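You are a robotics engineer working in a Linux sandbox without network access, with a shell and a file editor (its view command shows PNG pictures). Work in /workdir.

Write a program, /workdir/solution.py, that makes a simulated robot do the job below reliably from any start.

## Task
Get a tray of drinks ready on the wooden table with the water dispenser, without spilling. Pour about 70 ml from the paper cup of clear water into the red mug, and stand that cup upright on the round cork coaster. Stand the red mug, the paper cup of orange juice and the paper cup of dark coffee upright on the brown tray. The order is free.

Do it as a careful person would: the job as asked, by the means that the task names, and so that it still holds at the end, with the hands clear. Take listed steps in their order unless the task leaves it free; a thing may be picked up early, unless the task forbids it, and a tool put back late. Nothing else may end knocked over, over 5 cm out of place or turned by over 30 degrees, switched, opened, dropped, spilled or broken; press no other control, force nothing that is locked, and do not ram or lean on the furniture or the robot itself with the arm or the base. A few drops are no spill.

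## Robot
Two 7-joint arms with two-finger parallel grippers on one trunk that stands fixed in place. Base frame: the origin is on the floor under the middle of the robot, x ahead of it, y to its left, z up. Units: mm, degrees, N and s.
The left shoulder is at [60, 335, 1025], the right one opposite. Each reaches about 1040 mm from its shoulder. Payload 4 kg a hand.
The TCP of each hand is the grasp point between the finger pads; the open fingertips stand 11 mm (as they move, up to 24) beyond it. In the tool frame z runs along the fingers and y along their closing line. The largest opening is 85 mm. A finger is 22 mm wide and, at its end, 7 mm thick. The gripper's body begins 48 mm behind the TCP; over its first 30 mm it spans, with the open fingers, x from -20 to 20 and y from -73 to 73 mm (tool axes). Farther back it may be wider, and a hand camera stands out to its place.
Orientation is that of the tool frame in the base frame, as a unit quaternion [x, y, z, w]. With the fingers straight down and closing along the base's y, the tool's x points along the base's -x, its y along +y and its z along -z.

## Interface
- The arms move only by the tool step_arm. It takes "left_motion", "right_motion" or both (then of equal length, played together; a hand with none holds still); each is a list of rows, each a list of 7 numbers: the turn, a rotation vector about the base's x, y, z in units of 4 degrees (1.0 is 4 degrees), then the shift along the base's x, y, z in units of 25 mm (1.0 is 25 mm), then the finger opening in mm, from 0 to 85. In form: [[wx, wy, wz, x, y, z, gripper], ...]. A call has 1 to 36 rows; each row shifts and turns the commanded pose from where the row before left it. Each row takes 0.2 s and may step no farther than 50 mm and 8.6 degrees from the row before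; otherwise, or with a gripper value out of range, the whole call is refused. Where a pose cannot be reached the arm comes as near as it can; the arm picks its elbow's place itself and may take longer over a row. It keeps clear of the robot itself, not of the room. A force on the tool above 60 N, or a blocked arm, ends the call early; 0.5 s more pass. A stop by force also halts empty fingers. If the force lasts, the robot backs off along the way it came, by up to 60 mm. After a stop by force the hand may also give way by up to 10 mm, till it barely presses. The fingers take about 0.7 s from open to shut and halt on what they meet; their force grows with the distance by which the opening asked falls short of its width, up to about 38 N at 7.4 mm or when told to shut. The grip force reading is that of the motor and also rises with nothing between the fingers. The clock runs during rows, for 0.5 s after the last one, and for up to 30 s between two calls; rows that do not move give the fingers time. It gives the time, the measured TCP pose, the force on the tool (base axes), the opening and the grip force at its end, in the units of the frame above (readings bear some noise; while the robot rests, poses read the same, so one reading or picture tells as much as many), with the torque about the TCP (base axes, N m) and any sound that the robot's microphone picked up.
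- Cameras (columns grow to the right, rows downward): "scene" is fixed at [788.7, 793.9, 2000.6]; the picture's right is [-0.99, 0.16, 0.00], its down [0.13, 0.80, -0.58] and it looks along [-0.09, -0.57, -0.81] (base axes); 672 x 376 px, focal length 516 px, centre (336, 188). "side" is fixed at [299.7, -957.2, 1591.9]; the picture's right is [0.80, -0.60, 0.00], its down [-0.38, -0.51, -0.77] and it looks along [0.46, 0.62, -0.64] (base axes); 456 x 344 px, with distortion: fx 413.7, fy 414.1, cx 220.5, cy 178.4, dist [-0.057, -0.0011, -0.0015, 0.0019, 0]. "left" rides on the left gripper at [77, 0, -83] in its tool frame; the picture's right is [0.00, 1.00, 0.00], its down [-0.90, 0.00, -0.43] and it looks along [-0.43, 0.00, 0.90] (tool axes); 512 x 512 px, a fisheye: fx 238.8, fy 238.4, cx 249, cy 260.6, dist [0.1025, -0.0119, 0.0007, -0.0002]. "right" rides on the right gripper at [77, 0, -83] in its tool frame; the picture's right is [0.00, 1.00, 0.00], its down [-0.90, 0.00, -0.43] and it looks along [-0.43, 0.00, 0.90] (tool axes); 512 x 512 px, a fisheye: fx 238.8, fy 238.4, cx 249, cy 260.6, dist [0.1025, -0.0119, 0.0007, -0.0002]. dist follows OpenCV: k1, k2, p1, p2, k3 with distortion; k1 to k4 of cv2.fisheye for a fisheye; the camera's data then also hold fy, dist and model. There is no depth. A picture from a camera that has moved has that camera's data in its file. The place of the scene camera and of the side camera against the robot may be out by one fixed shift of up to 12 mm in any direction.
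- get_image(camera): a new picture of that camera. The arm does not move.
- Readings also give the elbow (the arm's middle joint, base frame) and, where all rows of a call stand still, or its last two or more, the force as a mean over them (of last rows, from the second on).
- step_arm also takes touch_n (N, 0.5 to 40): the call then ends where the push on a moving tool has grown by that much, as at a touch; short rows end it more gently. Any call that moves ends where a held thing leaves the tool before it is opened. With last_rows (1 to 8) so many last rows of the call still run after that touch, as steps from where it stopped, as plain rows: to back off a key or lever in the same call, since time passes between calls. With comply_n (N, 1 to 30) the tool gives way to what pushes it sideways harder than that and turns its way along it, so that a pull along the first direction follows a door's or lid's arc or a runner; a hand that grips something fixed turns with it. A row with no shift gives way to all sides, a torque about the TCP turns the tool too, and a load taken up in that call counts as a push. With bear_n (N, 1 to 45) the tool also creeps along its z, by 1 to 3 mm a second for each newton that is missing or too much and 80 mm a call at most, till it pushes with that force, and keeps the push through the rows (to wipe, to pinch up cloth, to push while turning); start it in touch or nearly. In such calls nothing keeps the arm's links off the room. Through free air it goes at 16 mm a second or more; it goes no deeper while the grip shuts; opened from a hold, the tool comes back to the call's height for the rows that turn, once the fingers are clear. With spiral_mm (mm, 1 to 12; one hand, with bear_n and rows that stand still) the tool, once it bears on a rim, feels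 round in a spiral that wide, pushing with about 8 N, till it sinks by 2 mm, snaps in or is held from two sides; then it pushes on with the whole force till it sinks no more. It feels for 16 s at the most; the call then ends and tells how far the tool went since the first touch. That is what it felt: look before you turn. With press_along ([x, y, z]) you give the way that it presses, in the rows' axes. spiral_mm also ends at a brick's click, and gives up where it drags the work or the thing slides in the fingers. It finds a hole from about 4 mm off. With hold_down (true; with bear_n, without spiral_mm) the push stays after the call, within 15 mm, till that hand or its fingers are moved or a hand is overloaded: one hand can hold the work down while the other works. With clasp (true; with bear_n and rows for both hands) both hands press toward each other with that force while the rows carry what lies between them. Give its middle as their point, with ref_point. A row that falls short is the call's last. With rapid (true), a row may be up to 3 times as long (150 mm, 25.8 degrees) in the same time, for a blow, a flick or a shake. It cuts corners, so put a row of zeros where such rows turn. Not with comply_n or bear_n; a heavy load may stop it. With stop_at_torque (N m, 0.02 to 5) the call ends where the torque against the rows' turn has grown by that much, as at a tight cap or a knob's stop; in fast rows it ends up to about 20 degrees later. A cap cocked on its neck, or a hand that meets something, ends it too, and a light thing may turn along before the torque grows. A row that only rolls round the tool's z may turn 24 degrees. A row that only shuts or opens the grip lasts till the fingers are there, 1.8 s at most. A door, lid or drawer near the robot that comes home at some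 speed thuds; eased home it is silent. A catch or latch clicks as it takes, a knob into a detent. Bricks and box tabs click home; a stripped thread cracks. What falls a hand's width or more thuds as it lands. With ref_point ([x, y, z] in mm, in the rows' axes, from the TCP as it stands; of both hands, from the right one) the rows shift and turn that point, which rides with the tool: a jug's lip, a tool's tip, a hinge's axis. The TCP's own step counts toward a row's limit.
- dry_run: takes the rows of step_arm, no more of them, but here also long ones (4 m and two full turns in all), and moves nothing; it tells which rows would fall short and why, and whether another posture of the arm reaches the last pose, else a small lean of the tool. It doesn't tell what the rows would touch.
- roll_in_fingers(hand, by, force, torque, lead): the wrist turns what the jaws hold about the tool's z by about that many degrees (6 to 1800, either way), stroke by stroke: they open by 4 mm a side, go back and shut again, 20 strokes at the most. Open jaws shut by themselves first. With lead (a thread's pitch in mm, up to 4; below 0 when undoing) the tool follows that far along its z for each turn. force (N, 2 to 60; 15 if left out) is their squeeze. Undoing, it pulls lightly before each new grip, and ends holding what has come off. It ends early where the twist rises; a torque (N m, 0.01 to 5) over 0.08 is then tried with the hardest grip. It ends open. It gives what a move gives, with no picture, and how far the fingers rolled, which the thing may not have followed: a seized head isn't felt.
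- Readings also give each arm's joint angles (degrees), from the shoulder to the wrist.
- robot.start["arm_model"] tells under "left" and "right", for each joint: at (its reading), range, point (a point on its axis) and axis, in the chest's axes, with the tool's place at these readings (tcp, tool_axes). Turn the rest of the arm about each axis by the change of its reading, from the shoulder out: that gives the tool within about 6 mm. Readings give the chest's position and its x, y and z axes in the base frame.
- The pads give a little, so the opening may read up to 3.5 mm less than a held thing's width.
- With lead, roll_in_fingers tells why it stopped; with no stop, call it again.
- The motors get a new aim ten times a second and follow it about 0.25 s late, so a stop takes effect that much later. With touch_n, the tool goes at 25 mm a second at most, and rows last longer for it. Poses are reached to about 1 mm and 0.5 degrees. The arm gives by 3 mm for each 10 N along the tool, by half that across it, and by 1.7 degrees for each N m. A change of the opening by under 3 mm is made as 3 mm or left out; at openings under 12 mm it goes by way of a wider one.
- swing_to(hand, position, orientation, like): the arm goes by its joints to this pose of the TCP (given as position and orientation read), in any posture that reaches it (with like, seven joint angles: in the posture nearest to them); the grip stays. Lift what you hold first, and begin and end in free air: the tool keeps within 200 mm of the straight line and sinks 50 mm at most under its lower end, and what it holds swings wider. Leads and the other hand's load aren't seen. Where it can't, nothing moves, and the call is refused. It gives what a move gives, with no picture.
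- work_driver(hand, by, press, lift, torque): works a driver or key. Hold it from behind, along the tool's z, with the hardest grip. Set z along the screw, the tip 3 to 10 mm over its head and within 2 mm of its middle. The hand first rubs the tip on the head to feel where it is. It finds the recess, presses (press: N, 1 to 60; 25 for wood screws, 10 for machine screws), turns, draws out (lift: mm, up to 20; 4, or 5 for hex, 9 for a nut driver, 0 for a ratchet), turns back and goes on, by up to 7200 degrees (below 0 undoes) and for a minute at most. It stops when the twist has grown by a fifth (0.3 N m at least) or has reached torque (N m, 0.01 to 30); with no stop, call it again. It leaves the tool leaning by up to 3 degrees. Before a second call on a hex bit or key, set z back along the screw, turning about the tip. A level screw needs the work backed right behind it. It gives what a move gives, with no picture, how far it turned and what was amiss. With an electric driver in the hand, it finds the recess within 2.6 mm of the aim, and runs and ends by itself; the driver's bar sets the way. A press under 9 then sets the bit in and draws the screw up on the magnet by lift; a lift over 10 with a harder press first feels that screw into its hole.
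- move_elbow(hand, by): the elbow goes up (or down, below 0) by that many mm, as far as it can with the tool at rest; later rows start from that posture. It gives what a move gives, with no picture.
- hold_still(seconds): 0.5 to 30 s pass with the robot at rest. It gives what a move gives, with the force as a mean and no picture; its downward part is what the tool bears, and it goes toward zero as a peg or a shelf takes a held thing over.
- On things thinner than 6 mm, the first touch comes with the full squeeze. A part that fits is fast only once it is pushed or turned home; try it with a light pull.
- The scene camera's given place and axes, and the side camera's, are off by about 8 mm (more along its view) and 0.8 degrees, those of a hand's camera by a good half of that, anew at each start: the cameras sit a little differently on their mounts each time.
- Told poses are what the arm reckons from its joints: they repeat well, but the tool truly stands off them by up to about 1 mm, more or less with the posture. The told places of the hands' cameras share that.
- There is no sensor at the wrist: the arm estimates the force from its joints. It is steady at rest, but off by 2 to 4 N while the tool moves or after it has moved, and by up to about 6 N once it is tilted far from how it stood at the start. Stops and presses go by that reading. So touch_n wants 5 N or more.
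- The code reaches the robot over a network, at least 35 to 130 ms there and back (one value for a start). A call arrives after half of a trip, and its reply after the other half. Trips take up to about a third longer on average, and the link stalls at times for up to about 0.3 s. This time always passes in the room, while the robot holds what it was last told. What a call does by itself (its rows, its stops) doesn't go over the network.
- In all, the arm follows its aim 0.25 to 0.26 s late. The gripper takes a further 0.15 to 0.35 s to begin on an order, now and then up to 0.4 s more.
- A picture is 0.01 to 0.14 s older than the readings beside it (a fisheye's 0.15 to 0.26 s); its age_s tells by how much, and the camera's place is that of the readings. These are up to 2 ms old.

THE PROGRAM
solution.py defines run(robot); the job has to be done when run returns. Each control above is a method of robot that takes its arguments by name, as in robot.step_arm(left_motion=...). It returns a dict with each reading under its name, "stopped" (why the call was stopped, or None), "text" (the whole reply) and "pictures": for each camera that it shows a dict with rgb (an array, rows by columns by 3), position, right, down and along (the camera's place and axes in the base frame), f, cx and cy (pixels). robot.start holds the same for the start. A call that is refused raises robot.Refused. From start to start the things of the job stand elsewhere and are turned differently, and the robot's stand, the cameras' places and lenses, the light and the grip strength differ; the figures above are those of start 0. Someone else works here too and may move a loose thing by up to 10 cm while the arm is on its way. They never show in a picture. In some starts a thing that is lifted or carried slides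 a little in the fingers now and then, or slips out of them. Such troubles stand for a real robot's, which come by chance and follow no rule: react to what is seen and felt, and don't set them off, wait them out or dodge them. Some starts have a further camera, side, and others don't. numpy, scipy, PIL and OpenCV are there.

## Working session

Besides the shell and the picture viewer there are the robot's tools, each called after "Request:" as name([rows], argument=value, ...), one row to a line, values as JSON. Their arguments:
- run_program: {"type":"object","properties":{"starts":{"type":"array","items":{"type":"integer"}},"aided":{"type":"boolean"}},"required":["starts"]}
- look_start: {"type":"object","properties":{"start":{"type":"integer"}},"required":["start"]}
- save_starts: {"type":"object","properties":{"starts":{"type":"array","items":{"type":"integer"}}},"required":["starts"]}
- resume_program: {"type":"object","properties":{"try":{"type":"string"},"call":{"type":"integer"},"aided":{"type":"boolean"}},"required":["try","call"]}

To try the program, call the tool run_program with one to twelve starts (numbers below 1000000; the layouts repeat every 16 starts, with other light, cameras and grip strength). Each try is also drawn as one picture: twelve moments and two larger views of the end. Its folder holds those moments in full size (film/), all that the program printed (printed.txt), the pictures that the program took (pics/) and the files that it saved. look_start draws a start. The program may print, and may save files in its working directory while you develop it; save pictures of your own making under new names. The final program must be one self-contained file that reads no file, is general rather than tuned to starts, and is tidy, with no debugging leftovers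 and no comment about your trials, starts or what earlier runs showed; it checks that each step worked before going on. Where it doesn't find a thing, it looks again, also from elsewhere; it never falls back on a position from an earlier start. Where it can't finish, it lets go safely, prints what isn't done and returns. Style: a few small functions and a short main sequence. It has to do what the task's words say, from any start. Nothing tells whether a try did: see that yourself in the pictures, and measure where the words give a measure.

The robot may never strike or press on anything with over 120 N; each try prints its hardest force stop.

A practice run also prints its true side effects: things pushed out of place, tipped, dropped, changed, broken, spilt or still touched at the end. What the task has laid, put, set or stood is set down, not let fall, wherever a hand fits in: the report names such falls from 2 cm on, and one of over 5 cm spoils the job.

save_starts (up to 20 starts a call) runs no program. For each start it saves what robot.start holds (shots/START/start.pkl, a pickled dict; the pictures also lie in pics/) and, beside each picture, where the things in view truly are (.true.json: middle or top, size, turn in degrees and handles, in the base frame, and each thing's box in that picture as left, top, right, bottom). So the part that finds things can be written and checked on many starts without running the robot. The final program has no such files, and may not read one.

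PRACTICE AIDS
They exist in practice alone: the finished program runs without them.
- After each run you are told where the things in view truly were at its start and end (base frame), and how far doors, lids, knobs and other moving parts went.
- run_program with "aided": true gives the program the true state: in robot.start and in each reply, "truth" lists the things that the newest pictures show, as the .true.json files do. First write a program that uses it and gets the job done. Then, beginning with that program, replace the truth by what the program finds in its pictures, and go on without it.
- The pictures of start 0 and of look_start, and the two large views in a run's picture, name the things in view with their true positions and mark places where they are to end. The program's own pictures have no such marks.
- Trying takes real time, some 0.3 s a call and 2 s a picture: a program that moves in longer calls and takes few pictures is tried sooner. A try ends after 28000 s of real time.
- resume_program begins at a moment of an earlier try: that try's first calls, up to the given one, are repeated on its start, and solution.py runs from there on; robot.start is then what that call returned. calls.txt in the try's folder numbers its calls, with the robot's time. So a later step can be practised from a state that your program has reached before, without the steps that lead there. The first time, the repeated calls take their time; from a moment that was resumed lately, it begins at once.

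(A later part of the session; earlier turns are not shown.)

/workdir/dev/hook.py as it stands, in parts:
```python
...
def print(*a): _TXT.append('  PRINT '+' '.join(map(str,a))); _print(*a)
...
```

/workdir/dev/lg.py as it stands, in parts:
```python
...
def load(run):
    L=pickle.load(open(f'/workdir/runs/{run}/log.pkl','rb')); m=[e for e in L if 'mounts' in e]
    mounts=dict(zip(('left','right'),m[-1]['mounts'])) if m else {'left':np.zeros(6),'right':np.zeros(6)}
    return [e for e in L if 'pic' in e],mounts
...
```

```bash
cd /workdir; cat src/c_robot.py
```

```text
# ---------------------------------------------------------------- moving the arms

OPEN = 85.0


class Setback(Exception):
    """A step did not work out."""


class Arms:
    def __init__(self, robot):
        self.robot, self.reading = robot, robot.start
        self.opening = {hand: OPEN for hand in SHOULDER}
        self.mounts = {hand: np.zeros(6) for hand in SHOULDER}

    def pose(self, hand):
        return np.array(self.reading[hand + "_position"]), Rotation.from_quat(self.reading[hand + "_orientation"]).as_matrix()

    def motion(self, hand, points, turns):
        spins = (turns[1:] * turns[:-1].inv()).as_rotvec(degrees=True)
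        return {hand + "_motion": [[*spin / 4, *shift / 25, self.opening[hand]] for spin, shift in zip(spins, np.diff(points, axis=0))]}

    def through(self, hand, poses):
        points, axes = zip(self.pose(hand), *poses)
        return np.array(points), Rotation.from_matrix(axes)

    def reaches(self, hand, poses):
        try:
            return bool(poses) and "every row is in reach" in self.robot.dry_run(**self.motion(hand, *self.through(hand, poses)))["text"]
        except self.robot.Refused:
            return False

    def follow(self, hand, poses, pace=1.0):
        """Moves through poses, starting and stopping softly. Tells whether the last one was reached."""
        points, turns = self.through(hand, poses)
        lengths = np.linalg.norm(np.diff(points, axis=0), axis=1)
        angles = np.degrees((turns[1:] * turns[:-1].inv()).magnitude())
        effort = np.cumsum([0, *np.maximum(lengths / 45, angles / 7.5) + 1e-6])
        rows = max(1.5 * effort[-1] / pace, 0.7 * np.sqrt(lengths.sum()), 2)
        parts = int(np.ceil(rows / 36))
        share = np.linspace(0, 1, int(np.ceil(rows / parts)) + 1)
        for part in range(parts):
            at = np.minimum((part + share ** 2 * (3 - 2 * share)) / parts, 1) * effort[-1]
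            between = np.column_stack([np.interp(at, effort, column) for column in points.T])
            self.reading = self.robot.step_arm(**self.motion(hand, between, Slerp(effort, turns)(at)))
            if self.reading["stopped"]:
                return False
        return np.linalg.norm(self.pose(hand)[0] - points[-1]) < 8

    def go(self, hand, poses, pace=1.0):
        if not poses or not self.follow(hand, poses, pace):
            raise Setback(f"the {hand} hand did not get through")

    def shift_to(self, hand, tcp, pace=1.0):
        return self.follow(hand, [(tcp, self.pose(hand)[1])], pace)

    def swing(self, hand, tcp, axes, posture):
        self.reading = self.robot.swing_to(hand=hand, position=tcp.tolist(), like=posture,
                                           orientation=Rotation.from_matrix(axes).as_quat().tolist())

    def grip(self, hand, opening):
        self.opening[hand] = opening
        self.reading = self.robot.step_arm(**{hand + "_motion": [[0, 0, 0, 0, 0, 0, opening]]})

    def wait(self, seconds):
        self.reading = self.robot.hold_still(seconds=seconds)

    def fingers_calm(self, hand):
        """Watches the fingers for two seconds. Tells whether they stood still."""
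        gaps = [self.reading[hand + "_finger_gap"]]
        for _ in range(4):
            self.wait(0.5)
            gaps.append(self.reading[hand + "_finger_gap"])
        return np.ptp(gaps) < 1

    def let_fingers_settle(self, hand):
        return any(self.fingers_calm(hand) for _ in range(4))

    def view(self, hand):
        self.wait(0.5)
        return View(self.robot.get_image(camera=hand)["pictures"][hand], *self.pose(hand), self.mounts[hand])


def outward(hand):
    return 1 if hand == "left" else -1


def lookout(hand, azimuth):
    return SHOULDER[hand] + 370 * heading(0.6 * azimuth) + 215 * UP, tool_axes(azimuth, 50)


def resting(hand):
    azimuth = 70 * outward(hand)
    return SHOULDER[hand] + 560 * heading(azimuth) + 70 * UP, tool_axes(azimuth, 40)


def settle(arms, hand):
    """Brings an arm, from near its resting place, to rest there, if it can with the elbow up."""
    try:
        arms.swing(hand, *resting(hand), [-75, 10, -5, 110, 0, 15, 0])
    except arms.robot.Refused:
        arms.go(hand, [resting(hand)])


def rise(arms, hand):
    tcp = arms.pose(hand)[0]
    if tcp[2] < TABLE + 160:
        arms.shift_to(hand, at_height(tcp, TABLE + 185))


def travel(arms, scene, hand, end):
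    """Takes a hand round the obstacles to a level pose. Tells whether it got there."""
    for _ in range(3):
        path = route(scene, hand, arms.pose(hand), end)
        if not arms.reaches(hand, path):
            return False
        if arms.follow(hand, path):
            return True
        if scene.load:
            check_load(arms, scene, hand)
    return False


def rest(arms, scene, hand):
    if np.linalg.norm(arms.pose(hand)[0] - resting(hand)[0]) > 20:
        rise(arms, hand)
        if not travel(arms, scene, hand, resting(hand)):
            travel(arms, scene, hand, lookout(hand, 0))
            arms.go(hand, [lookout(hand, 0), lookout(hand, 55 * outward(hand))])
        settle(arms, hand)


# ---------------------------------------------------------------- looking

NEEDED = {*DRINKS, "coaster", "tray", "taps"}
LOOKOUTS = ({"left": (0, -40), "right": (0, 40, -55)}, {"left": (-20, -55, 25), "right": (20, 55, -25, -75)})


def note(scene, view):
    """Enters what a picture shows into the scene. Gives the names of the things that it shows."""
    seen = {"coaster": find_coaster(view)}
    seen["tray"], yaw = find_tray(view) or (None, None)
    seen = {name: place for name, place in seen.items() if place is not None}
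    rims = {name: rim for name, rim in find_vessels(view, scene.at.items()).items() if name != scene.held}
    for name, rim in rims.items():
        top = scene.support(rim) + size(name)[1]
        rims[name] = view.eye + (rim - view.eye) * (top - view.eye[2]) / (rim[2] - view.eye[2])
        seen[name] = rims[name] - size(name)[1] * UP
    for name, place in seen.items():
        doubt = 3 * view.pixel_size(place) / view.steepness(place)
        moved = flat(place - scene.at.get(name, place)) > 3 + doubt + scene.doubt.get(name, 0)
        if moved or doubt < scene.doubt.get(name, np.inf) + 0.5:
            scene.at[name], scene.doubt[name] = place, doubt
            scene.tray_yaw = yaw if name == "tray" else scene.tray_yaw
        if name == "mug":
            scene.handle_votes = scene.handle_votes * (0 if moved else 0.5) + handle_votes(view, rims[name])
    if not scene.load:
        scene.wood |= shows_wood(view, TABLE_CELLS)
    return set(seen)


def overviews(arms, lookouts):
    """Pictures of the table from high above, by one hand after the other."""
    views = []
    for hand, azimuths in lookouts.items():
        for azimuth in azimuths:
            arms.go(hand, [lookout(hand, azimuth)])
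            views.append(arms.view(hand))
        arms.go(hand, [lookout(hand, 55 * outward(hand))])
        settle(arms, hand)
    return views


def survey(arms, scene):
    """Turns both hands so that their cameras are on top, calibrates these and finds everything."""
    for hand in SHOULDER:
        arms.go(hand, [(lookout(hand, 0)[0], arms.pose(hand)[1])])
        arms.swing(hand, *lookout(hand, 0), [0, -10, 0, 95, 0, 55, 0])
    views = []
    for lookouts in LOOKOUTS * 2:
        views += overviews(arms, lookouts)
        calibrate(views, list(arms.mounts.values()))
        taps = find_taps(views)
        if taps is not None:
            scene.at["taps"] = taps
        for view in views:
            note(scene, view)
        if NEEDED <= set(scene.at):
            return
    raise Setback("not found: " + ", ".join(sorted(NEEDED - set(scene.at))))


def look_for(arms, scene, hand, name):
    """Looks from one place after another at where a thing last was, until it shows."""
    for pose in viewpoints(scene, hand, scene.at[name], arms.pose(hand)):
        if travel(arms, scene, hand, pose) and name in note(scene, arms.view(hand)):
            return True
    return False


def find_again(arms, scene, names):
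    """Looks for things over the whole table and then from near by. Those that stay unseen are given up."""
    for hand in SHOULDER:
        rest(arms, scene, hand)
    missing = set(names)
    for lookouts in LOOKOUTS:
        for view in overviews(arms, lookouts) if missing else ():
            missing -= note(scene, view)
    for hand in SHOULDER:
        missing = {name for name in missing if not look_for(arms, scene, hand, name)}
        rest(arms, scene, hand)
    scene.lost |= missing


# ---------------------------------------------------------------- taking and putting

GRIP = {"mug": 66.0, "water": 54.5, "juice": 60.0, "coffee": 60.0}


def see_grasp(view, name):
    """The grasp that a picture shows, the rim's centre and how oval the rim is; or None."""
    found = rim_in_hand(view, name)
    return found and (turned(found[0] - view.tcp, -view.azimuth), *found)


def check_load(arms, scene, hand):
    """Notes where the held vessel sits in the fingers. Gives the picture, the rim's centre and how oval the rim is."""
    for _ in range(3):
        if arms.reading["stopped"]:
            arms.let_fingers_settle(hand)
        view = arms.view(hand)
        found = see_grasp(view, scene.held)
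        if found and found[0][2] > -12:
            scene.load = scene.load._replace(grasp=found[0] - scene.grasp_error)
            return view, *found[1:]
    name, scene.load = scene.held, None
    raise Setback(f"the {name} has left the fingers")


def approach(arms, scene, job):
    """Brings the open fingers round a vessel, looking at it on the way."""
    hand, name, planned, axes = job.hand, job.name, scene.at[job.name], tool_axes(job.azimuth, job.pitch)

    def look():
        if name not in note(scene, arms.view(hand)) or flat(scene.at[name] - planned) > 15:
            raise Setback(f"the {name} is not where it was")
        if not np.isfinite(pick_costs(scene, hand, name)[PITCHES == job.pitch, AZIMUTHS == job.azimuth]).all():
            raise Setback(f"there is no room at the {name}")
        return stance(scene, name, scene.at[name], job.azimuth)

    arms.go(hand, route(scene, hand, arms.pose(hand), (stance(scene, name, planned, job.azimuth).high, axes)))
    arms.go(hand, [(look().low, axes)])
    around = look().around
    if name == "mug" and handle_in_way(scene, job.azimuth):
        arms.go(hand, [(around - STAND_OFF * heading(job.azimuth), axes)], 0.5)
    arms.go(hand, [(around, axes)], 0.3)
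    found = see_grasp(arms.view(hand), name)
    if not found or flat(found[0] - GRASPS[name]) > 7:
        raise Setback(f"the {name} is not between the fingers")


def close_on(arms, hand, name):
    """Shuts the fingers on a vessel. On a paper cup they may hunt and then hold it slackly, so that is done anew."""
    for _ in range(8):
        if name != "mug":
            arms.grip(hand, GRIP[name] + 10)
        began = arms.reading["t"]
        arms.grip(hand, GRIP[name])
        prompt = arms.reading["t"] - began < 1.75 and not arms.reading["stopped"]
        if arms.fingers_calm(hand) and prompt or name == "mug":
            return
        arms.let_fingers_settle(hand)


def lift(arms, scene, job):
    """Grips the vessel that stands between the fingers, sees that it comes along, and lifts it."""
    hand, name, start = job.hand, job.name, arms.pose(job.hand)[0]
    for _ in range(3):
        close_on(arms, hand, name)
        standing, height = see_grasp(arms.view(hand), name), arms.pose(hand)[0][2]
        rose = standing and arms.shift_to(hand, start + 10 * UP, 0.1)
        hanging = rose and see_grasp(arms.view(hand), name)
        if hanging and np.linalg.norm(hanging[0] - standing[0]) < 4:
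            scene.grasp_error = (standing[1][2] - scene.at[name][2] - size(name)[1]) * UP
            scene.load = planned_load(scene, job)
            for _ in range(3):
                arrived = arms.shift_to(hand, start + (LIFT + GRASPS[name][2] - scene.load.grasp[2]) * UP)
                check_load(arms, scene, hand)
                if arrived:
                    return
            raise Setback(f"the {name} could not be lifted")
        arms.shift_to(hand, start, 0.1)
        arms.let_fingers_settle(hand)
    raise Setback(f"the {name} does not stay in the fingers")


def put(arms, scene, hand, places):
    """Stands the held vessel at the first of the places that the hand can get to, and sees that it stands."""
    name, pitch = scene.held, scene.load.pitch
    for place in places:
        for azimuth in ways_to_put(scene, hand, place):
            if travel(arms, scene, hand, (stance(scene, name, place, azimuth).lifted, tool_axes(azimuth, pitch))) \
                    and lower(arms, scene, hand, place, azimuth):
                return release(arms, scene, hand, place, azimuth)
    raise Setback(f"the {name} cannot be set down")


def lower(arms, scene, hand, place, azimuth):
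    """Lowers the held vessel till its foot is on the place, allowing for how it sits in the fingers."""
    axes = tool_axes(azimuth, scene.load.pitch)
    for height in (15, 0, 0, 0):
        check_load(arms, scene, hand)
        target = stance(scene, scene.held, place, azimuth).around + height * UP
        if np.linalg.norm(arms.pose(hand)[0] - target) < 4 and not height:
            return True
        arms.follow(hand, [(target, axes)], 0.6 if height else 0.15)
    rise(arms, hand)
    return False


def release(arms, scene, hand, place, azimuth):
    name, handle = scene.held, scene.load.handle
    arms.grip(hand, OPEN)
    away = stance(scene, name, place, azimuth)
    scene.at[name], scene.doubt[name], scene.load = place, 5, None
    if name == "mug":
        scene.handle_votes = 1.0 * (abs(wrap(HANDLE_WAYS - handle - azimuth)) <= 2)
    seen = set()
    for tcp in (away.low, away.high):
        arms.go(hand, [(tcp, arms.pose(hand)[1])])
        seen |= note(scene, arms.view(hand))
    if name not in seen:
        raise Setback(f"the {name} does not show where it was put")


def places_for(arms, scene, job):
    """Where the held vessel is to go: its place, newly looked at, and failing that any place where it is safe."""
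    name = scene.held
    if job.place[2] == TABLE:
        yield job.place
    elif look_for(arms, scene, job.hand, "coaster" if name == "water" else "tray"):
        yield from sorted((place for place, _ in scene.homes(name)), key=lambda place: flat(place - job.place))
    yield from safe_places(arms, scene, job.hand)


def safe_places(arms, scene, hand):
    return [scene.at[scene.held], *sorted(scene.bare_spots(scene.held), key=lambda spot: flat(spot - arms.pose(hand)[0]))[:12]]


# ---------------------------------------------------------------- pouring

def tilt_to_leave(depth):
    """The tilt after which the water stands so far under the cup's rim."""
    return np.interp(depth, (10, 28, 33.6, 42, 51.3, 59, 76), (24, 45, 50, 56, 62, 68, 84))


def ml_under_rim(depth):
    return np.pi * (inner_radius(0) ** 3 - inner_radius(depth) ** 3) / (3 * 0.12) / 1000


def read_level(arms, scene, hand):
    """Measures how far under its rim the water stands in the held cup, and by that how much has been poured."""
    depths = []
    for _ in range(6):
        depths += filter(None, [water_depth(*check_load(arms, scene, hand))])
        if len(depths) > 1 and np.ptp(depths[-2:]) < 0.7:
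            break
    if not depths:
        raise Setback("the water level does not show")
    depth = np.median(depths[-3:])
    scene.first_depth = scene.first_depth or depth
    scene.poured_ml = ml_under_rim(depth) - ml_under_rim(scene.first_depth)
    return depth


def go_to_mug(arms, scene, hand):
    """Brings the held cup over the mug. Gives the azimuth and the side to pour with."""
    if look_for(arms, scene, hand, "mug"):
        for azimuth, side in ways_to_pour(scene, hand):
            if travel(arms, scene, hand, pour_pose(scene, azimuth, scene.load.pitch, side, 0)):
                return azimuth, side
    raise Setback("the cup cannot be brought to the mug")


def tip(arms, scene, hand, azimuth, side, dry, tilt):
    """Tilts the cup as far as stays dry and, if the mug then shows under its lip, on to pour; then back. Tells whether it poured."""
    def swing(end, pace):
        start = np.degrees(np.arccos(np.clip((arms.pose(hand)[1] @ tool_axes(0, scene.load.pitch).T)[2, 2], -1, 1)))
        return arms.follow(hand, [pour_pose(scene, azimuth, scene.load.pitch, side, t) for t in np.linspace(start, end, 9)[1:]], pace)

    poured = False
    if swing(dry, 0.8):
        view, rim = arms.view(hand), scene.at["mug"] + MUG_H * UP
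        centre, radius, _, share = fit_outline(view, view.white, rim, MUG_R)
        if share > 0.3 and abs(radius - MUG_R) < 3 and flat(centre - rim) < 6 and swing(tilt, 0.2):
            arms.wait(3)
            poured = True
    if not any(swing(0, 0.6) for _ in range(4)):
        raise Setback("the cup does not come upright")
    arms.wait(1)
    return poured


def pour(arms, scene, hand):
    """Pours into the mug until the level in the cup has sunk by the wanted amount.

    The cup may lean in the fingers, so it is first tilted too little; what it then keeps tells the right tilt.
    """
    depths, way, extra = np.arange(10, 76, 0.1), None, -7.0
    depth = read_level(arms, scene, hand)
    last_tilt = tilt_to_leave(np.interp(ml_under_rim(scene.first_depth) + WANTED_ML, ml_under_rim(depths), depths))
    for _ in range(7):
        if scene.poured:
            return
        if np.linalg.norm(scene.load.grasp - GRASPS["water"]) > 9:
            raise Setback("the cup has slid in the fingers")
        way, grasp = way or go_to_mug(arms, scene, hand), scene.load.grasp
        tipped = tip(arms, scene, hand, *way, min(tilt_to_leave(depth) - 13, 38), last_tilt + extra)
        depth = read_level(arms, scene, hand)
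        if tipped:
            extra += min(last_tilt - tilt_to_leave(depth), 10)
        else:
            way = None
        extra -= 5 * (np.linalg.norm(scene.load.grasp - grasp) > 1.7)
    if not scene.poured:
        raise Setback("the water does not run out")


# ---------------------------------------------------------------- the job

def do(arms, scene, job):
    """Moves one vessel, pouring on the way if that is due. After a setback the hand ends empty and clear."""
    try:
        approach(arms, scene, job)
        lift(arms, scene, job)
        if pours(scene, job):
            pour(arms, scene, job.hand)
        put(arms, scene, job.hand, places_for(arms, scene, job))
    except (Setback, arms.robot.Refused) as setback:
        print("Trying again:", setback)
        let_go(arms, scene, job.hand)
        if not look_for(arms, scene, job.hand, job.name):
            find_again(arms, scene, [job.name])
    rest(arms, scene, job.hand)


def let_go(arms, scene, hand):
    if scene.load:
        with contextlib.suppress(Setback):
            put(arms, scene, hand, safe_places(arms, scene, hand))
    if scene.load:
        raise Setback(f"the {scene.held} is still held, for want of a place to stand it")
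    arms.grip(hand, OPEN)
    rise(arms, hand)


def next_job(arms, scene, moves):
    for job in plan(scene, moves):
        poses = rehearsal(scene, job, arms.pose(job.hand))
        if poses and arms.reaches(job.hand, poses[1:]):
            return job
    raise Setback("no way is left to go on")


def work(arms, scene):
    moves = Counter()
    for _ in range(24):
        if not scene.pending():
            find_again(arms, scene, {*DRINKS, "coaster", "tray"} - scene.lost)
            if not scene.pending():
                return
        job = next_job(arms, scene, moves)
        do(arms, scene, job)
        moves[job.name] += job.place[2] == TABLE


def report(scene):
    print(f"Poured {scene.poured_ml:.0f} ml of {WANTED_ML:.0f} ml.")
    for name in DRINKS:
        if not NEEDED <= set(scene.at) or name in scene.lost or name == scene.held or not scene.is_home(name):
            print(f"Not done: the {name} does not stand ready on the {'coaster' if name == 'water' else 'tray'}.")


def run(robot):
    arms, scene = Arms(robot), Scene()
    try:
        survey(arms, scene)
        work(arms, scene)
    except (Setback, robot.Refused) as setback:
        print("Stopped:", setback)
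    report(scene)
```

```bash
cd /workdir; cat dev/hook.py; cat dev/kk.py; cat dev/cl.py; cat dev/p1.py; ls runs | tail -30
```

```text
# ======== dev hook
import pickle as _pk, traceback as _tb, sys as _sys, time as _tm
_LOG=[]; _TXT=[]
np.set_printoptions(precision=1,suppress=True,linewidth=250)
class _Proxy:
    def __init__(s,r): s._r=r; s.start=r.start; s.Refused=r.Refused; s.last=r.start; s.n=0
    def __getattr__(s,k):
        f=getattr(s._r,k)
        def g(**kw):
            fr=_sys._getframe(1); st=[]
            while fr and len(st)<5: st.append('%s:%d'%(fr.f_code.co_name,fr.f_lineno)); fr=fr.f_back
            s.n+=1
            try: r=f(**kw)
            except Exception as e: _TXT.append('%d REFUSED %s %s'%(s.n,k,e)); raise
            if k=='get_image':
                p=r['pictures'][kw['camera']]
                _LOG.append(dict(n=s.n,cam=kw['camera'],pic=dict(p),last={a:b for a,b in s.last.items() if a not in('pictures','arm_model')},truth=r.get('truth'),stack=st))
                _TXT.append('%d pic %s %s'%(s.n,kw['camera'],st[1:3]))
            elif k=='dry_run': _TXT.append('%d dry %s'%(s.n,r['text'][:300].replace('\n',' ')))
            else:
                s.last=r; h=kw.get('hand') or ('left' if 'left_motion' in kw else 'right' if 'right_motion' in kw else None)
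                if h: _TXT.append('%d %.1f %s %s %s F%s gap %s/%s q%s e%d %s %s'%(s.n,r['t'],k,h,r[h+'_position'],r[h+'_wrist_force'],r[h+'_finger_gap'],r[h+'_gripper_force'],np.round(r[h+'_joint angles']).astype(int).tolist(),r[h+'_elbow'][2],r['stopped'] or '',[x for x in st if x[:3] not in('fol','go:')][:2]))
                ex=[l for l in r['text'].split('\n') if l and not l.startswith(('t:','left_','right_','chest')) and 'joints allow' not in l]
                if k=='hold_still': _TXT.append('%d %.1f hold %s'%(s.n,r['t'],' '.join('%s/%s'%(r[h+'_finger_gap'],r[h+'_gripper_force']) for h in SHOULDER if r[h+'_finger_gap']<84)))
                if ex and (h or 'heard' in r['text']): _TXT.append('     ! '+' / '.join(ex)[:300])
            return r
        return g
def _wrap(name,show):
    f=globals().get(name)
    if f is None: return
    def g(*a,**k):
        r=f(*a,**k); t=show(r,*a,**k)
        if t: _TXT.append('  > '+t)
        return r
    globals()[name]=g
_wrap('next_job',lambda r,*a:'JOB %s %s p%d az%d %s c%d'%(r.hand,r.name,r.pitch,r.azimuth,r.place,r.cost))
_wrap('note',lambda r,scene,*a,**k:'note '+' '.join('%s%s'%(n,scene.at[n].round(1)) for n in sorted(r))+' handle %d'%scene.handle)
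_wrap('calibrate',lambda r,v,m:_LOG.append(dict(mounts=[x.copy() for x in m])))
_wrap('water_depth',lambda r,*a:'depth %s'%(r and round(r,2)))
_wrap('tip',lambda r,*a:'TIP %s %s'%(r,np.round(a[3:],1)))
_wrap('read_level',lambda r,a,s,h:'LEVEL %.1f poured %.1f'%(r,s.poured_ml))
_wrap('see_grasp',lambda r,v,n:'inhand %s %s'%(n,r and '%s %.2f'%(r[0].round(1),r[2])))
_run=run; _print=print
def print(*a): _TXT.append('  PRINT '+' '.join(map(str,a))); _print(*a)
def run(robot):
    try: _run(_Proxy(robot))
    except Exception: _TXT.append(_tb.format_exc()); _print(_tb.format_exc()[-500:])
    open('log.txt','w').write('\n'.join(_TXT)); _pk.dump(_LOG,open('log.pkl','wb'))
import sys,re,glob
import numpy as np
from collections import defaultdict
for f in sorted(sum((glob.glob('runs/%s*/log.txt'%p) for p in sys.argv[1:]),[])):
    L=open(f).read().split('\n'); t=0; pg=85; name=None; free=defaultdict(list); cl=[]
    for i,l in enumerate(L):
        m=re.search(r'JOB (\w+) (\w+)',l)
        if m: name=m[2]; cl.append('['+m[1][0]+name[0]+']'); pg=85; first=True
        m=re.match(r'(\d+) ([\d.]+) (step_arm|hold)',l)
        if not m: continue
        d=float(m[2])-t; t=float(m[2])
        if 'close_on' in l and name!='mug':
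            g,F=map(float,re.search(r'gap ([\d.]+)/([\d.]+)',l).groups()); a=54.5 if name=='water' else 60
            if g>a+7: free['close' if pg>80 else 'open'].append(round(g-a-10,1)); pg=g; continue
            H=[tuple(map(float,x.split('hold')[1].split()[0].split('/'))) for x in L[i+1:i+7] if ' hold ' in x and '/' in x][:4]
            H=np.array(H); k=d>1.75 or np.ptp([g,*H[:,0]])>1.2
            cl.append('%s%+.1f/%.1f'%('K' if k else '',H[-1,0]-a,H[1:,1].mean())); pg=g
    print(f[5:-8],' '.join(cl)); print('     free',{k:'%.2f±%.2f'%(np.mean(v),np.std(v)) for k,v in free.items()})
"""compact log: cl.py RUN a b [q]  |  cl.py RUN (summary)"""
import sys,re
L=open('/workdir/runs/%s/log.txt'%sys.argv[1]).read().split('\n')
L=[re.sub(r'stops so far: \d+( / )?','',l) for l in L]; L=[l for l in L if l.strip()!='!']
n=0; out=[]; hold=[]
if len(sys.argv)<3:
    for l in L:
        m=re.match(r'(\d+) ',l); n=int(m[1]) if m else n
        if re.search(r'JOB|TIP|LEVEL|PRINT|REFUSED|Error| ! ',l):
            t=l.strip(' >!').replace('stopped in row','stop').replace(': the held thing left the tool; the commanded pose is now the measured one',' LEFT').replace(' hand)',')').replace('PRINT Trying again: ','AGAIN ')
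            out.append(('\n' if 'JOB' in l else '')+'%d %s'%(n,re.sub(r' +',' ',t)[:110]))
    print(' | '.join(out)); sys.exit()
a,b=int(sys.argv[2]),int(sys.argv[3]); Q=len(sys.argv)>4
for l in L:
    m=re.match(r'(\d+) ',l); n=int(m[1]) if m else n
    if not a<=n<=b or ' pic ' in l or 'every row' in l: continue
    if ' hold' in l[:16]: hold.append(l.split('hold')[1].strip()); continue
    if any(hold): out.append('h '+','.join(hold))
    hold=[]
    m=re.match(r'(\d+) ([\d.]+) (\w+) (\w+) (\[.*?\]) F(\[.*?\]) gap (\S+) q(\[.*?\]) e(\d+) (.*?) (\[.*)',l)
    if m:
        p=[round(x) for x in eval(m[5])]; fn=re.findall(r"'(\w+):",m[11]); F=eval(m[6])
        out.append('%s t%s %s%s%s g%s%s%s'%(m[1],m[2],fn[0] if fn else '',str(p).replace(' ',''),' F%s'%str([round(x) for x in F]).replace(' ','') if max(map(abs,F))>6 else '',m[7],' q'+m[8].replace(' ','') if Q else '',''))
    else: out.append(re.sub(r' +',' ',l.strip(' >!').replace('stopped in row','STOP').replace(': the held thing left the tool; the commanded pose is now the measured one',' LEFT'))[:150])
print(' | '.join(out))
import sys,time; sys.path[:0]=['dev','src']
from data import *
exec(open('src/a_vision.py').read()+open('src/b_plan.py').read())
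np.set_printoptions(precision=0,suppress=True,linewidth=200)
def mk(off,d,handle,tray,yaw,coaster):
    s=Scene(); s.at={n:at_height(p,750) for n,p in d.items()}; s.at.update(tray=tray,coaster=coaster,taps=off+[931,-232,889]); s.tray_yaw=yaw
    s.handle_votes=-abs(wrap(HANDLE_WAYS-handle))*1.
    x,y=np.moveaxis(TABLE_CELLS[...,:2]-off[:2],-1,0)
    s.wood=(x<1230)&(y<345)&(x>np.where(y<-400,530,650))&~((x>915)&(abs(y+232)<140))
    return s
def layout(i):
    V,T=survey(i); tr,o=truth(T); tr['other mug']=tr.pop('other')
    return o['off'],tr,o['handle'],o['tray'],o['tray_yaw'],o['coaster']
exec(open('src/c_robot.py').read())
def simulate(s,verbose=False):
    moves=Counter(); log=[]
    for step in range(12):
        if not s.pending(): return True,log
        for k,j in enumerate(plan(s,moves)):
            P=rehearsal(s,j,resting(j.hand))
            if P: break
        else: return False,log
        az=bearing(P[-1][1][:,1])+90; nud=j.name=='mug' and handle_in_way(s,j.azimuth); L=planned_load(s,j); ps=''
        if pours(s,j): ps=' pour%d/%d'%ways_to_pour(s.with_load(L),j.hand)[0]; s.poured_ml=70
        s.at[j.name]=j.place
        if j.name=='mug': s.handle_votes=-abs(wrap(HANDLE_WAYS-(L.handle+az)))*1.
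        if not s.is_home(j.name): moves[j.name]+=1
        back='' if route(s,j.hand,P[-1],resting(j.hand)) else ' NOREST' if route(s,j.hand,P[-1],lookout(j.hand,0)) else ' NOREST2'
        log.append('%s%s p%d %d>%d%s c%d%s%s%s'%(j.hand[0].upper(),j.name[0]+'!'*int(nud),j.pitch,j.azimuth,wrap(az),ps,j.cost,'' if s.is_home(j.name) else '~',' #%d'%k if k else '',back))
    return False,log
if __name__=='__main__':
    import os
    if not os.path.exists('dev/layouts.pkl'): pickle.dump([layout(i) for i in range(16)],open('dev/layouts.pkl','wb'))
    for i,L in enumerate(pickle.load(open('dev/layouts.pkl','rb'))):
        t=time.time(); ok,log=simulate(mk(*L)); print(i,ok,'%.0fs'%(time.time()-t),' | '.join(log))
008_start6
009_start0
010_start2
011_start2
012_start0
012_start4
012_start6
013_start3
013_start4
013_start5
014_start5
015_start5
016_start5
017_start0
017_start1
017_start3
017_start4
018_start1
018_start2
018_start5
018_start6
018_start7
018_start8
019_start5
019_start7
020_start7
021_start5
021_start7
022_start5
022_start7
```

```bash
cd /workdir; python3 dev/kk.py 017 018 | head -120; python3 dev/slide.py 017_start0 018_start1 2>&1 | head -20; cat dev/slide.py
```

```text
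017_start0 [rj] +0.8/2.1 [lw] +0.7/2.6 [lc] +0.8/2.7 [rc] +1.2/2.2 [rm]
     free {'close': '0.20±0.30'}
017_start1 [lc] +0.8/2.4 [rj] K+0.8/2.2 +0.5/2.3 K+0.8/2.0 K+0.5/1.8 +0.8/2.1 [lw] +0.4/2.3 [lw] +0.4/1.8 [rm]
     free {'close': '0.05±0.26', 'open': '0.35±0.52'}
017_start3 [rw] +0.2/2.3 [lc] -0.8/2.9 [lj] +0.9/2.2 [rm]
     free {'close': '0.40±0.33'}
017_start4 [lj] +0.3/2.1 [lw] K+0.4/2.1 +0.4/2.4 [lc] K+0.3/0.6 -0.3/1.6 [rm]
     free {'close': '0.33±0.24', 'open': '0.40±0.10'}
018_start1 [lc] +0.8/2.1 [rj] +0.8/2.2 [lw] +1.1/1.8 K+0.4/1.0 +0.7/1.0 K+0.4/0.3 +0.7/0.4 [lw] -1.3/1.3 [rm]
     free {'close': '0.20±0.21', 'open': '0.35±0.26'}
018_start2 [rc] K+0.8/1.5 +0.4/1.8 [rj] K+0.8/3.0 +0.8/1.8 [lw] +0.8/2.3 [rw] +0.8/2.1 [rm]
     free {'close': '0.05±0.26', 'open': '0.40±0.50'}
018_start5 [rj] +1.2/2.0 [lc] K+0.7/1.5 +0.7/1.6 [lw] +0.7/2.1 [lw] -0.9/2.9 [rm]
     free {'close': '0.15±0.25', 'open': '-0.10±0.00'}
018_start6 [rj] +0.8/1.8 [lc] K+0.0/2.7 -1.1/3.2 [rc] +0.4/3.0 [lm] [lw] K+0.6/2.8 -0.9/2.6 [lm] [lm] [lm] [lw] +0.6/2.0 [lm] [lw] +0.6/1.9 [lm] [lw] +0.6/2.3 [lm] [lw] +0.6/2.2 [rm]
     free {'close': '-0.07±0.29', 'open': '0.60±0.10'}
018_start7 [rj] -1.2/3.2 [lw] +0.2/2.4 K+0.7/0.7 +0.0/0.9 K+0.2/0.7 -0.9/1.5 [lw] [lw] [lw] [lw] [lw] [lw] [lw] [lw] [lw] [lw] [lc] K+0.3/1.1 K+0.1/1.0 K-0.8/1.5 K+0.3/1.0 -0.4/1.3 K+0.8/1.3 +0.1/1.5 -2.0/3.5 [rc] K+0.3/1.0 K+0.8/1.0 +0.1/1.1 [lw] [lw] [lw] [lw] [lw] [lw] [lw] [lw] [lw] [lw]
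     free {'close': '0.28±0.22', 'open': '0.25±0.26'}
018_start8 [rj] +0.8/2.3 [lw] +0.7/2.1 [lc] +0.5/2.1 [rm]
     free {'close': '0.17±0.17'}
017_start0
  42 r p30 g60.8 f1.8 dz 0 0 0 0 0 0 | lean 0 0 0 0 0 0
  91 l p30 g55.2 f1.9 dz 0 0 0 0 0 1 1 0 0 0 0 | lean 0 0 0 0 1 1 1 0 0 1 0
  160 l p40 g60.5 f2.0 dz 1 0 0 0 0 | lean 0 0 0 0 0
  205 r p40 g60.8 f1.8 dz 0 0 0 0 0 0 | lean 0 0 0 0 0 0
  252 r p39 g79.2 f38.0 dz 0 1 1 1 0 0 | lean 0 0 0 0 1 0
018_start1
  41 l p40 g60.8 f2.1 dz 0 0 2 6 5 4 | lean 0 0 3 7 7 6
  91 r p40 g60.8 f1.9 dz 0 0 1 3 3 2 | lean 0 0 0 4 3 3
  139 l p50 g55.2 f1.2 dz 3 0 0 5 | lean 6 0 0 9
  224 l p50 g53.2 f1.1 dz 0 1 1 1 1 2 2 2 3 3 2 | lean 4 6 6 6 7 9 9 8 9 9 8
  293 r p50 g78.8 f40.7 dz 0 0 0 1 1 0 | lean 0 0 0 0 1 0
"""per carried vessel: gap, force, true z-slide and lean over the carry"""
import sys; sys.path[:0]=['dev']
from lg import *
for run in sys.argv[1:]:
    E,m=load(run); segs=[]; cur=None
    for e in E:
        h=e['cam']; gap=e['last'][h+'_finger_gap']
        if gap>83: cur=None; continue
        v=view(e,m); c=held_truth(e,v)
        if not c or abs(v.axes[2,1])>0.03: continue
        if cur is None: cur=[]; segs.append(cur)
        d=turned(np.array(c['centre'])-v.tcp,-v.azimuth)
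        cur.append((e['n'],gap,e['last'][h+'_gripper_force'],d[2],c['tilt'],np.degrees(np.arcsin(-v.axes[2,2])),h))
    print(run)
    for s in segs:
        a=np.array([x[:6] for x in s])
        print('  %d %s p%.0f g%.1f f%.1f dz'%(a[0,0],s[0][6][0],a[0,5],np.median(a[:,1]),np.median(a[:,2])),' '.join('%.0f'%abs(z-a[0,3]) for z in a[1:12,3]),'| lean',' '.join('%d'%t for t in a[1:12,4]))
```

```bash
cd /workdir; python3 dev/cl.py 018_start6 | cut -c1-420; python3 - <<'E'
import pickle,numpy as np
np.set_printoptions(precision=0,suppress=True,linewidth=200)
for i,L in enumerate(pickle.load(open('dev/layouts.pkl','rb'))):
    off,d,h,t,y,c=L
    print(i,'off',off[:2],' '.join('%s%s'%(k[:1],np.array(v)[:2]) for k,v in d.items() if k!='other mug'),'h%d'%h,'tray',t[:2],'%d'%y,'co',c[:2])
E
```

```text
24 JOB right juice p30 az20 [ 742.3 -442.7 754. ] c6 | 
73 JOB left coffee p30 az-10 [ 700. -150. 750.] c35 | 
128 JOB right coffee p40 az20 [ 662.2 -585.2 754. ] c0 | 
176 JOB left mug p30 az-20 [ 700. -150. 750.] c325 | 187 AGAIN the mug is not between the fingers | 
198 JOB left water p40 az-10 [700. 100. 750.] c333 | 
252 JOB left mug p30 az-30 [ 700. -150. 750.] c399 | 274 stop 8 (left): the arm was blocked; the commanded pose is now the measured one | 281 left hand out of reach, approached as far as the arm can: row 7 (row 7: joint 4 at its end (1 is at the should | 288 left hand out of reach, approached as far as the arm can: row 2 (row 2: joint 4 at its end (1 is at the should | 294 AGAIN the mug could not be lifted | 
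321 JOB left mug p20 az-20 [ 700. -150. 750.] c309 | 355 stop 8 (left): the arm was blocked; the commanded pose is now the measured one | 362 stop 8 (left): the arm was blocked; the commanded pose is now the measured one | 369 stop 7 (left): the arm was blocked; the commanded pose is now the measured one | 375 AGAIN the mug could not be lifted | 
402 JOB left mug p30 az-30 [ 700. -150. 750.] c385 | 423 stop 8 (left): the arm was blocked; the commanded pose is now the measured one | 430 left hand out of reach, approached as far as the arm can: row 6 (row 6: joint 4 at its end (1 is at the should | 437 left hand out of reach, approached as far as the arm can: row 2 (row 2: joint 4 at its end (1 is at the should | 443 AGAIN the mug could not be lifted | 
467 JOB left water p40 az-20 [ 700. -150. 750.] c433 | 
512 JOB left mug p30 az-30 [700. 100. 750.] c488 | 546 stop 8 (left): the arm was blocked; the commanded pose is now the measured one | 553 left hand out of reach, approached as far as the arm can: row 7 (row 7: joint 4 at its end (1 is at the should | 560 left hand out of reach, approached as far as the arm can: row 2 (row 2: joint 4 at its end (1 is at the should | 566 AGAIN the mug could not be lifted | 
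593 JOB left water p40 az-40 [700. 100. 750.] c533 | 
638 JOB left mug p30 az-30 [ 700. -150. 750.] c597 | 682 stop 3 (left): the arm was blocked; the commanded pose is now the measured one | 687 AGAIN the mug does not stay in the fingers | 
698 JOB left water p40 az-20 [750. 100. 750.] c633 | 
742 JOB left mug p20 az-40 [ 700. -150. 750.] c694 | 
790 JOB left water p40 az-20 [660.8 -25.8 756. ] c11 | 817 LEVEL 31.7 poured 0.0 | 830 TIP True [-70. -45. 35.3 61.7] | 834 LEVEL 51.7 poured 51.8 | 841 TIP True [-70. -45. 38. 68.] | 845 LEVEL 57.5 poured 65.0 | 852 TIP True [-70. -45. 38. 69.8] | 856 LEVEL 61.3 poured 73.5 | 
881 JOB right mug p40 az20 [ 638.1 -479.1 754. ] c1 | 946 PRINT Poured 74 ml of 70 ml.
0 off [0. 0.] w[908.  17.] j[691. 304.] c[932. 214.] m[761. -56.] h4 tray [ 844. -590.] -29 co [729.  84.]
1 off [-100.   50.] w[757.  93.] j[713. 276.] c[908. 175.] m[585.  10.] h-24 tray [ 670. -320.] -90 co [594. 133.]
2 off [-400. -400.] w[ 443. -398.] j[ 655. -144.] c[ 559. -274.] m[ 447. -589.] h156 tray [ 299. -930.] -50 co [ 402. -258.]
3 off [-50. 100.] w[795. 164.] j[846. 395.] c[965. 259.] m[ 654. -163.] h61 tray [ 717. -424.] 78 co [668. 163.]
4 off [-50. 100.] w[874. 125.] j[698. 324.] c[989. 209.] m[671.  72.] h161 tray [ 720. -270.] -90 co [835. 284.]
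5 off [-50.   0.] w[865.  33.] j[789. 231.] c[938. 194.] m[ 724. -115.] h175 tray [ 720. -370.] -90 co [692.  21.]
6 off [-50.  50.] w[779. 168.] j[733. 287.] c[964. 238.] m[968.  27.] h75 tray [ 669. -496.] 61 co [660. -25.]
7 off [-50.  50.] w[801. 165.] j[681. 321.] c[969. 185.] m[704. -16.] h-79 tray [ 844. -504.] 0 co [685. 205.]
8 off [-100.   50.] w[795.  82.] j[649. 294.] c[907. 143.] m[ 680. -112.] h173 tray [ 611. -493.] 46 co [596.  15.]
9 off [-100.   50.] w[805.  66.] j[673. 320.] c[859. 162.] m[592. -78.] h62 tray [ 678. -522.] -57 co [648. 143.]
10 off [-50.   0.] w[783.  83.] j[663. 290.] c[947. 182.] m[ 731. -205.] h-86 tray [ 817. -563.] -20 co [653. -16.]
11 off [-50. 100.] w[791. 142.] j[741. 384.] c[929. 201.] m[780.  21.] h-90 tray [ 690. -329.] -84 co [658.  47.]
12 off [ 0. 50.] w[867.  54.] j[797. 324.] c[972. 219.] m[993.  60.] h-86 tray [ 709. -463.] 36 co [718.  96.]
13 off [-50.   0.] w[879.  20.] j[847. 157.] c[955. 201.] m[644. -42.] h-39 tray [ 679. -521.] -12 co [692. 130.]
14 off [-100.   50.] w[776.  57.] j[813. 365.] c[944. 193.] m[605.  18.] h-116 tray [ 664. -535.] -141 co [623. 199.]
15 off [-350. -450.] w[ 524. -423.] j[ 712. -146.] c[ 700. -367.] m[ 465. -573.] h-86 tray [ 389. -973.] -107 co [ 362. -288.]
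```

Request:
look_start(start=6)

```text
t: 0.0
left_position: [322.6, 559.9, 1110.2]
left_orientation: [0.0, 1.0, 0.0, 0.001]
left_wrist_force: [0.0, 0.0, 0.0]
left_moment: [0.0, 0.0, 0.0]
left_finger_gap: 85.1
left_gripper_force: 0.1
left_joint angles: [-32.6, 4.6, 9.9, 89.9, -0.8, 85.5, -137.6]
left_elbow: [86.8, 352.9, 1443.8]
right_position: [399.5, -228.4, 1162.1]
right_orientation: [0.001, 1.0, 0.001, 0.001]
right_wrist_force: [0.0, 0.0, 0.0]
right_moment: [0.0, 0.0, 0.0]
right_finger_gap: 85.1
right_gripper_force: 0.1
right_joint angles: [132.0, -23.9, 84.5, 81.0, 24.3, 100.3, 136.6]
right_elbow: [178.9, -445.0, 1412.1]
chest position: [-0.0, -0.1, 1024.8]
chest axes: [[1.0, -0.0002, 0.0], [0.0002, 1.0, 0.0], [0.0, 0.0, 1.0]]
pictures: runs/023_start6/pics/000_scene.png, runs/023_start6/pics/000_right.png, runs/023_start6/pics/000_left.png, runs/023_start6/pics/000_side.png
```

```bash
cd /workdir; python3 dev/cl.py 018_start6 176 300 q | fold -w 4000 | head -c 7000; echo; python3 dev/cl.py 018_start6 742 775 q | head -c 2500
```

```text
JOB left mug p30 az-20 [ 700. -150. 750.] c325 | 177 t270.0 approach[761,603,1014] g85.1/0.1 q[-23,35,-2,90,8,-1,-6] | 178 t274.6 approach[917,43,949] g85.1/0.1 q[16,58,-4,59,8,3,-4] | note mug[969.1 27. 750. ] handle 76 | 181 t277.9 approach[916,46,880] g85.1/0.0 q[16,64,-4,62,8,-5,-3] | note mug[969.2 26.9 750. ] handle 72 | 184 t281.2 approach[916,46,824] g85.1/0.1 q[16,69,-3,61,7,-10,-3] | 185 t283.2 approach[970,28,825] g85.1/0.1 q[16,77,-6,40,9,3,-2] | inhand mug [11. -0.2 21.4] 1.01 | PRINT Trying again: the mug is not between the fingers | 188 t285.5 grip[970,28,824] g85.1/0.0 q[16,77,-6,40,9,3,-2] | 189 t288.5 shift_to[969,28,934] g85.1/0.0 q[16,68,-8,39,9,14,-2] | 191 t292.2 travel[875,61,991] g85.1/0.0 q[15,49,-5,70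,8,1,-4] | note mug[969.2 26.9 750. ] other mug[1101.2 299.8 750. ] handle 56 | 195 t298.4 travel[734,599,1038] g85.1/0.1 q[-25,30,-4,94,6,0,-4] | 196 t303.1 travel[252,860,1096] g85.1/0.0 q[-75,7,-5,111,2,12,-1] | 197 t304.0 swing[252,862,1095] g85.1/0.1 q[-75,7,-5,111,1,11,-1] | JOB left water p40 az-10 [700. 100. 750.] c333 | 199 t311.9 approach[712,178,916] g85.1/0.0 q[20,35,8,108,0,-12,-6] | note water[779.7 167.1 750. ] handle 56 | 202 t315.2 approach[711,180,865] g85.1/0.1 q[20,42,9,110,3,-21,-10] | note coaster[661.1 -25. 756. ] water[779.5 167.3 750. ] handle 56 | 205 t319.4 approach[765,169,791] g85.1/0.0 q[19,54,8,98,2,-22,-10] | inhand water [14.4 0.4 38.4] 0.99 | 208 t322.3 grip[765,169,791] g64.2/0.1 q[19,54,8,98,2,-22,-10] | 209 t324.2 grip[766,169,792] g55.1/2.2 q[19,54,8,98,2,-22,-10] | h 55.1/2.9,55.1/2.6,55.1/2.6,55.1/3.2,55.1/2.2,55.1/2.7,55.1/2.3,55.1/2.3 | 218 t334.5 grip[766,170,790] g65.0/0.1 q[19,55,8,98,2,-22,-10] | 219 t335.7 grip[766,170,791] g53.6/2.4 q[19,55,8,98,2,-23,-10] | h 53.6/2.7,53.6/2.8,53.6/2.9,53.6/2.0,53.6/3.1 | inhand water [15.3 -0.6 39.4] 0.89 | 226 t343.0 shift_to[765,169,801] g53.6/2.0 q[19,53,8,99,2,-21,-10] | h 53.6/2.4 | inhand water [15.4 -0.7 39.6] 0.88 | 229 t346.9 shift_to[766,169,916] g53.6/2.6 q[19,40,7,97,4,-7,-9] | h 53.6/2.7 | inhand water [15.3 -0.6 39.9] 0.88 | 233 t350.8 travel[685,105,916] g53.6/2.9 q[22,35,3,109,6,-14,-7] | h 53.6/2.5 | inhand water [15.2 -0.3 40.1] 0.88 | 236 t355.3 lower[686,106,807] g53.6/2.3 q[22,49,4,110,5,-30,-6] | h 53.6/2.7 | inhand water [18.2 0.2 36.9] 0.90 | 239 t358.3 lower[682,106,793] g53.6/2.6 q[22,51,4,111,5,-32,-6] | h 53.6/2.5 | inhand water [18. -0.2 36.7] 0.90 | 242 t361.1 grip[683,106,793] g85.1/0.1 q[22,51,4,111,5,-32,-6] | 243 t363.3 release[631,126,867] g85.1/0.0 q[22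,37,4,122,5,-29,-5] | note coaster[660.7 -24.8 756. ] water[697. 99.6 750. ] handle 56 | 246 t366.5 release[631,125,919] g85.1/0.1 q[22,30,3,120,6,-20,-6] | note coaster[661.1 -25. 756. ] water[697. 99.6 750. ] handle 56 | 250 t375.1 travel[251,861,1094] g85.1/0.0 q[-79,7,-10,111,4,12,-3] | 251 t376.2 swing[252,861,1095] g85.1/0.1 q[-79,7,-9,111,4,12,-4] | JOB left mug p30 az-30 [ 700. -150. 750.] c399 | 253 t382.1 approach[759,608,1014] g85.1/0.0 q[-36,36,-17,89,12,1,0] | 254 t386.9 approach[920,55,949] g85.1/0.0 q[1,63,-31,56,19,8,12] | note mug[980.1 23. 750. ] handle 52 | 257 t390.2 approach[932,50,879] g85.1/0.0 q[1,70,-31,54,20,3,13] | note mug[980.2 22.8 750. ] handle 48 | 260 t393.4 approach[932,51,823] g85.1/0.0 q[1,75,-31,53,21,-1,14] | 261 t395.4 approach[980,23,823] g85.1/0.0 q[7,85,-39,28,23,14,20] | inhand mug [ 6.3 2.4 21.9] 1.01 | 264 t398.2 grip[981,24,825] g79.0/36.8 q[7,85,-39,29,23,14,20] | h 79.0/37.5,79.0/37.1,79.0/36.4,79.0/36.4,79.0/36.9 | inhand mug [ 7.2 -0.8 21. ] 1.00 | 271 t405.5 shift_to[979,22,827] g79.0/36.8 q[7,84,-38,29,22,14,20] | h 79.0/36.6 | inhand mug [ 7.3 -0.8 20.7] 1.00 | 274 t409.7 shift_to[965,26,836] g79.0/37.0 q[8,82,-36,26,20,26,18] | STOP 8 (left hand): the arm was blocked; the commanded pose is now the measured one | h 79.0/37.0,79.0/36.3,79.0/37.1,79.0/36.8,79.0/36.6 | inhand mug [ 9.4 -0.9 15.7] 1.05 | 281 t418.1 shift_to[968,26,868] g79.0/36.9 q[14,87,-37,1,17,47,21] | left hand out of re
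ach, approached as far as the arm can: row 7 (row 7: joint 4 at its end (1 is at the shoulder); short by 7.0 mm and 0.0 degrees) /  | h 79.0/36.8,79.0/36.7,79.0/36.8,79.0/36.8,79.0/37.0 | inhand mug [ 9.7 -1.4 11.4] 1.10 | 288 t425.5 shift_to[960,28,832] g79.0/37.3 q[14,89,-36,1,18,47,20] | left hand out of reach, approached as far as the arm can: row 2 (row 2: joint 4 at its end (1 is at the shoulder); short by 8.0 mm and 0.0 degrees) /  | h 79.0/36.6,79.0/36.8,79.0/36.9,79.0/36.7,79.0/37.6 | inhand mug [ 9.4 -1.5 11.2] 1.09 | PRINT Trying again: the mug could not be lifted | 296 t435.1 travel[972,29,959] g78.3/36.7 q[6,73,-38,31,23,23,14] | h 78.3/36.9 | inhand mug [ 6.5 -0.6 20.2] 1.00 | 299 t439.6 lower[975,27,840] g78.3/36.6 q[5,82,-38,33,24,13,18]

JOB left mug p20 az-40 [ 700. -150. 750.] c694 | 743 t1048.3 approach[775,618,1014] g85.1/0.1 q[-46,42,-30,89,8,-6,15] | 744 t1053.2 approach[939,52,950] g85.1/0.1 q[-11,78,-63,51,29,9,36] | note mug[981.7 16.2 750. ] handle 0 | 747 t1056.6 approach[939,53,879] g85.1/0.0 q[-11,86,-67,50,31,7,42] | note mug[979.9 14.9 750. ] handle 4 | 750 t1060.8 approach[980,14,823] g85.1/0.0 q[0,97,-80,25,32,17,55] | inhand mug [-2. 1. 22.4] 0.99 | 753 t1064.0 grip[980,15,824] g79.0/36.7 q[0,97,-80,25,32,17,55] | h 79.0/36.6,79.0/36.8,79.0/36.3,79.0/36.3,79.0/36.3 | inhand mug [-1.8 0.1 22.2] 0.99 | 760 t1071.3 shift_to[980,14,834] g79.0/36.6 q[0,96,-79,26,32,17,53] | h 79.0/36.7 | inhand mug [-1.4 0.3 22.1] 0.99 | 763 t1075.1 shift_to[981,15,958] g79.0/36.9 q[0,84,-72,29,36,21,39] | h 79.0/36.7 | inhand mug [-1.6 -0.3 20.1] 0.99 | 766 t1077.7 shift_to[980,14,949] g79.0/36.9 q[-1,85,-72,29,36,21,39] | h 79.0/37.4 | inhand mug [-1.4 0.2 22. ] 0.99 | 770 t1083.8 travel[701,-150,950] g79.0/36.7 q[30,49,-9,93,4,-31,4] | h 79.0/37.3 | inhand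 mug [-1.6 -0. 21.7] 0.99 | 773 t1087.5 lower[701,-151,839] g79.0/36.5 q[30,62,-8,92,5,-43,5] | h 79.0/36.5 | inhand mug [-1.7 0.2 21.5] 0.99
```

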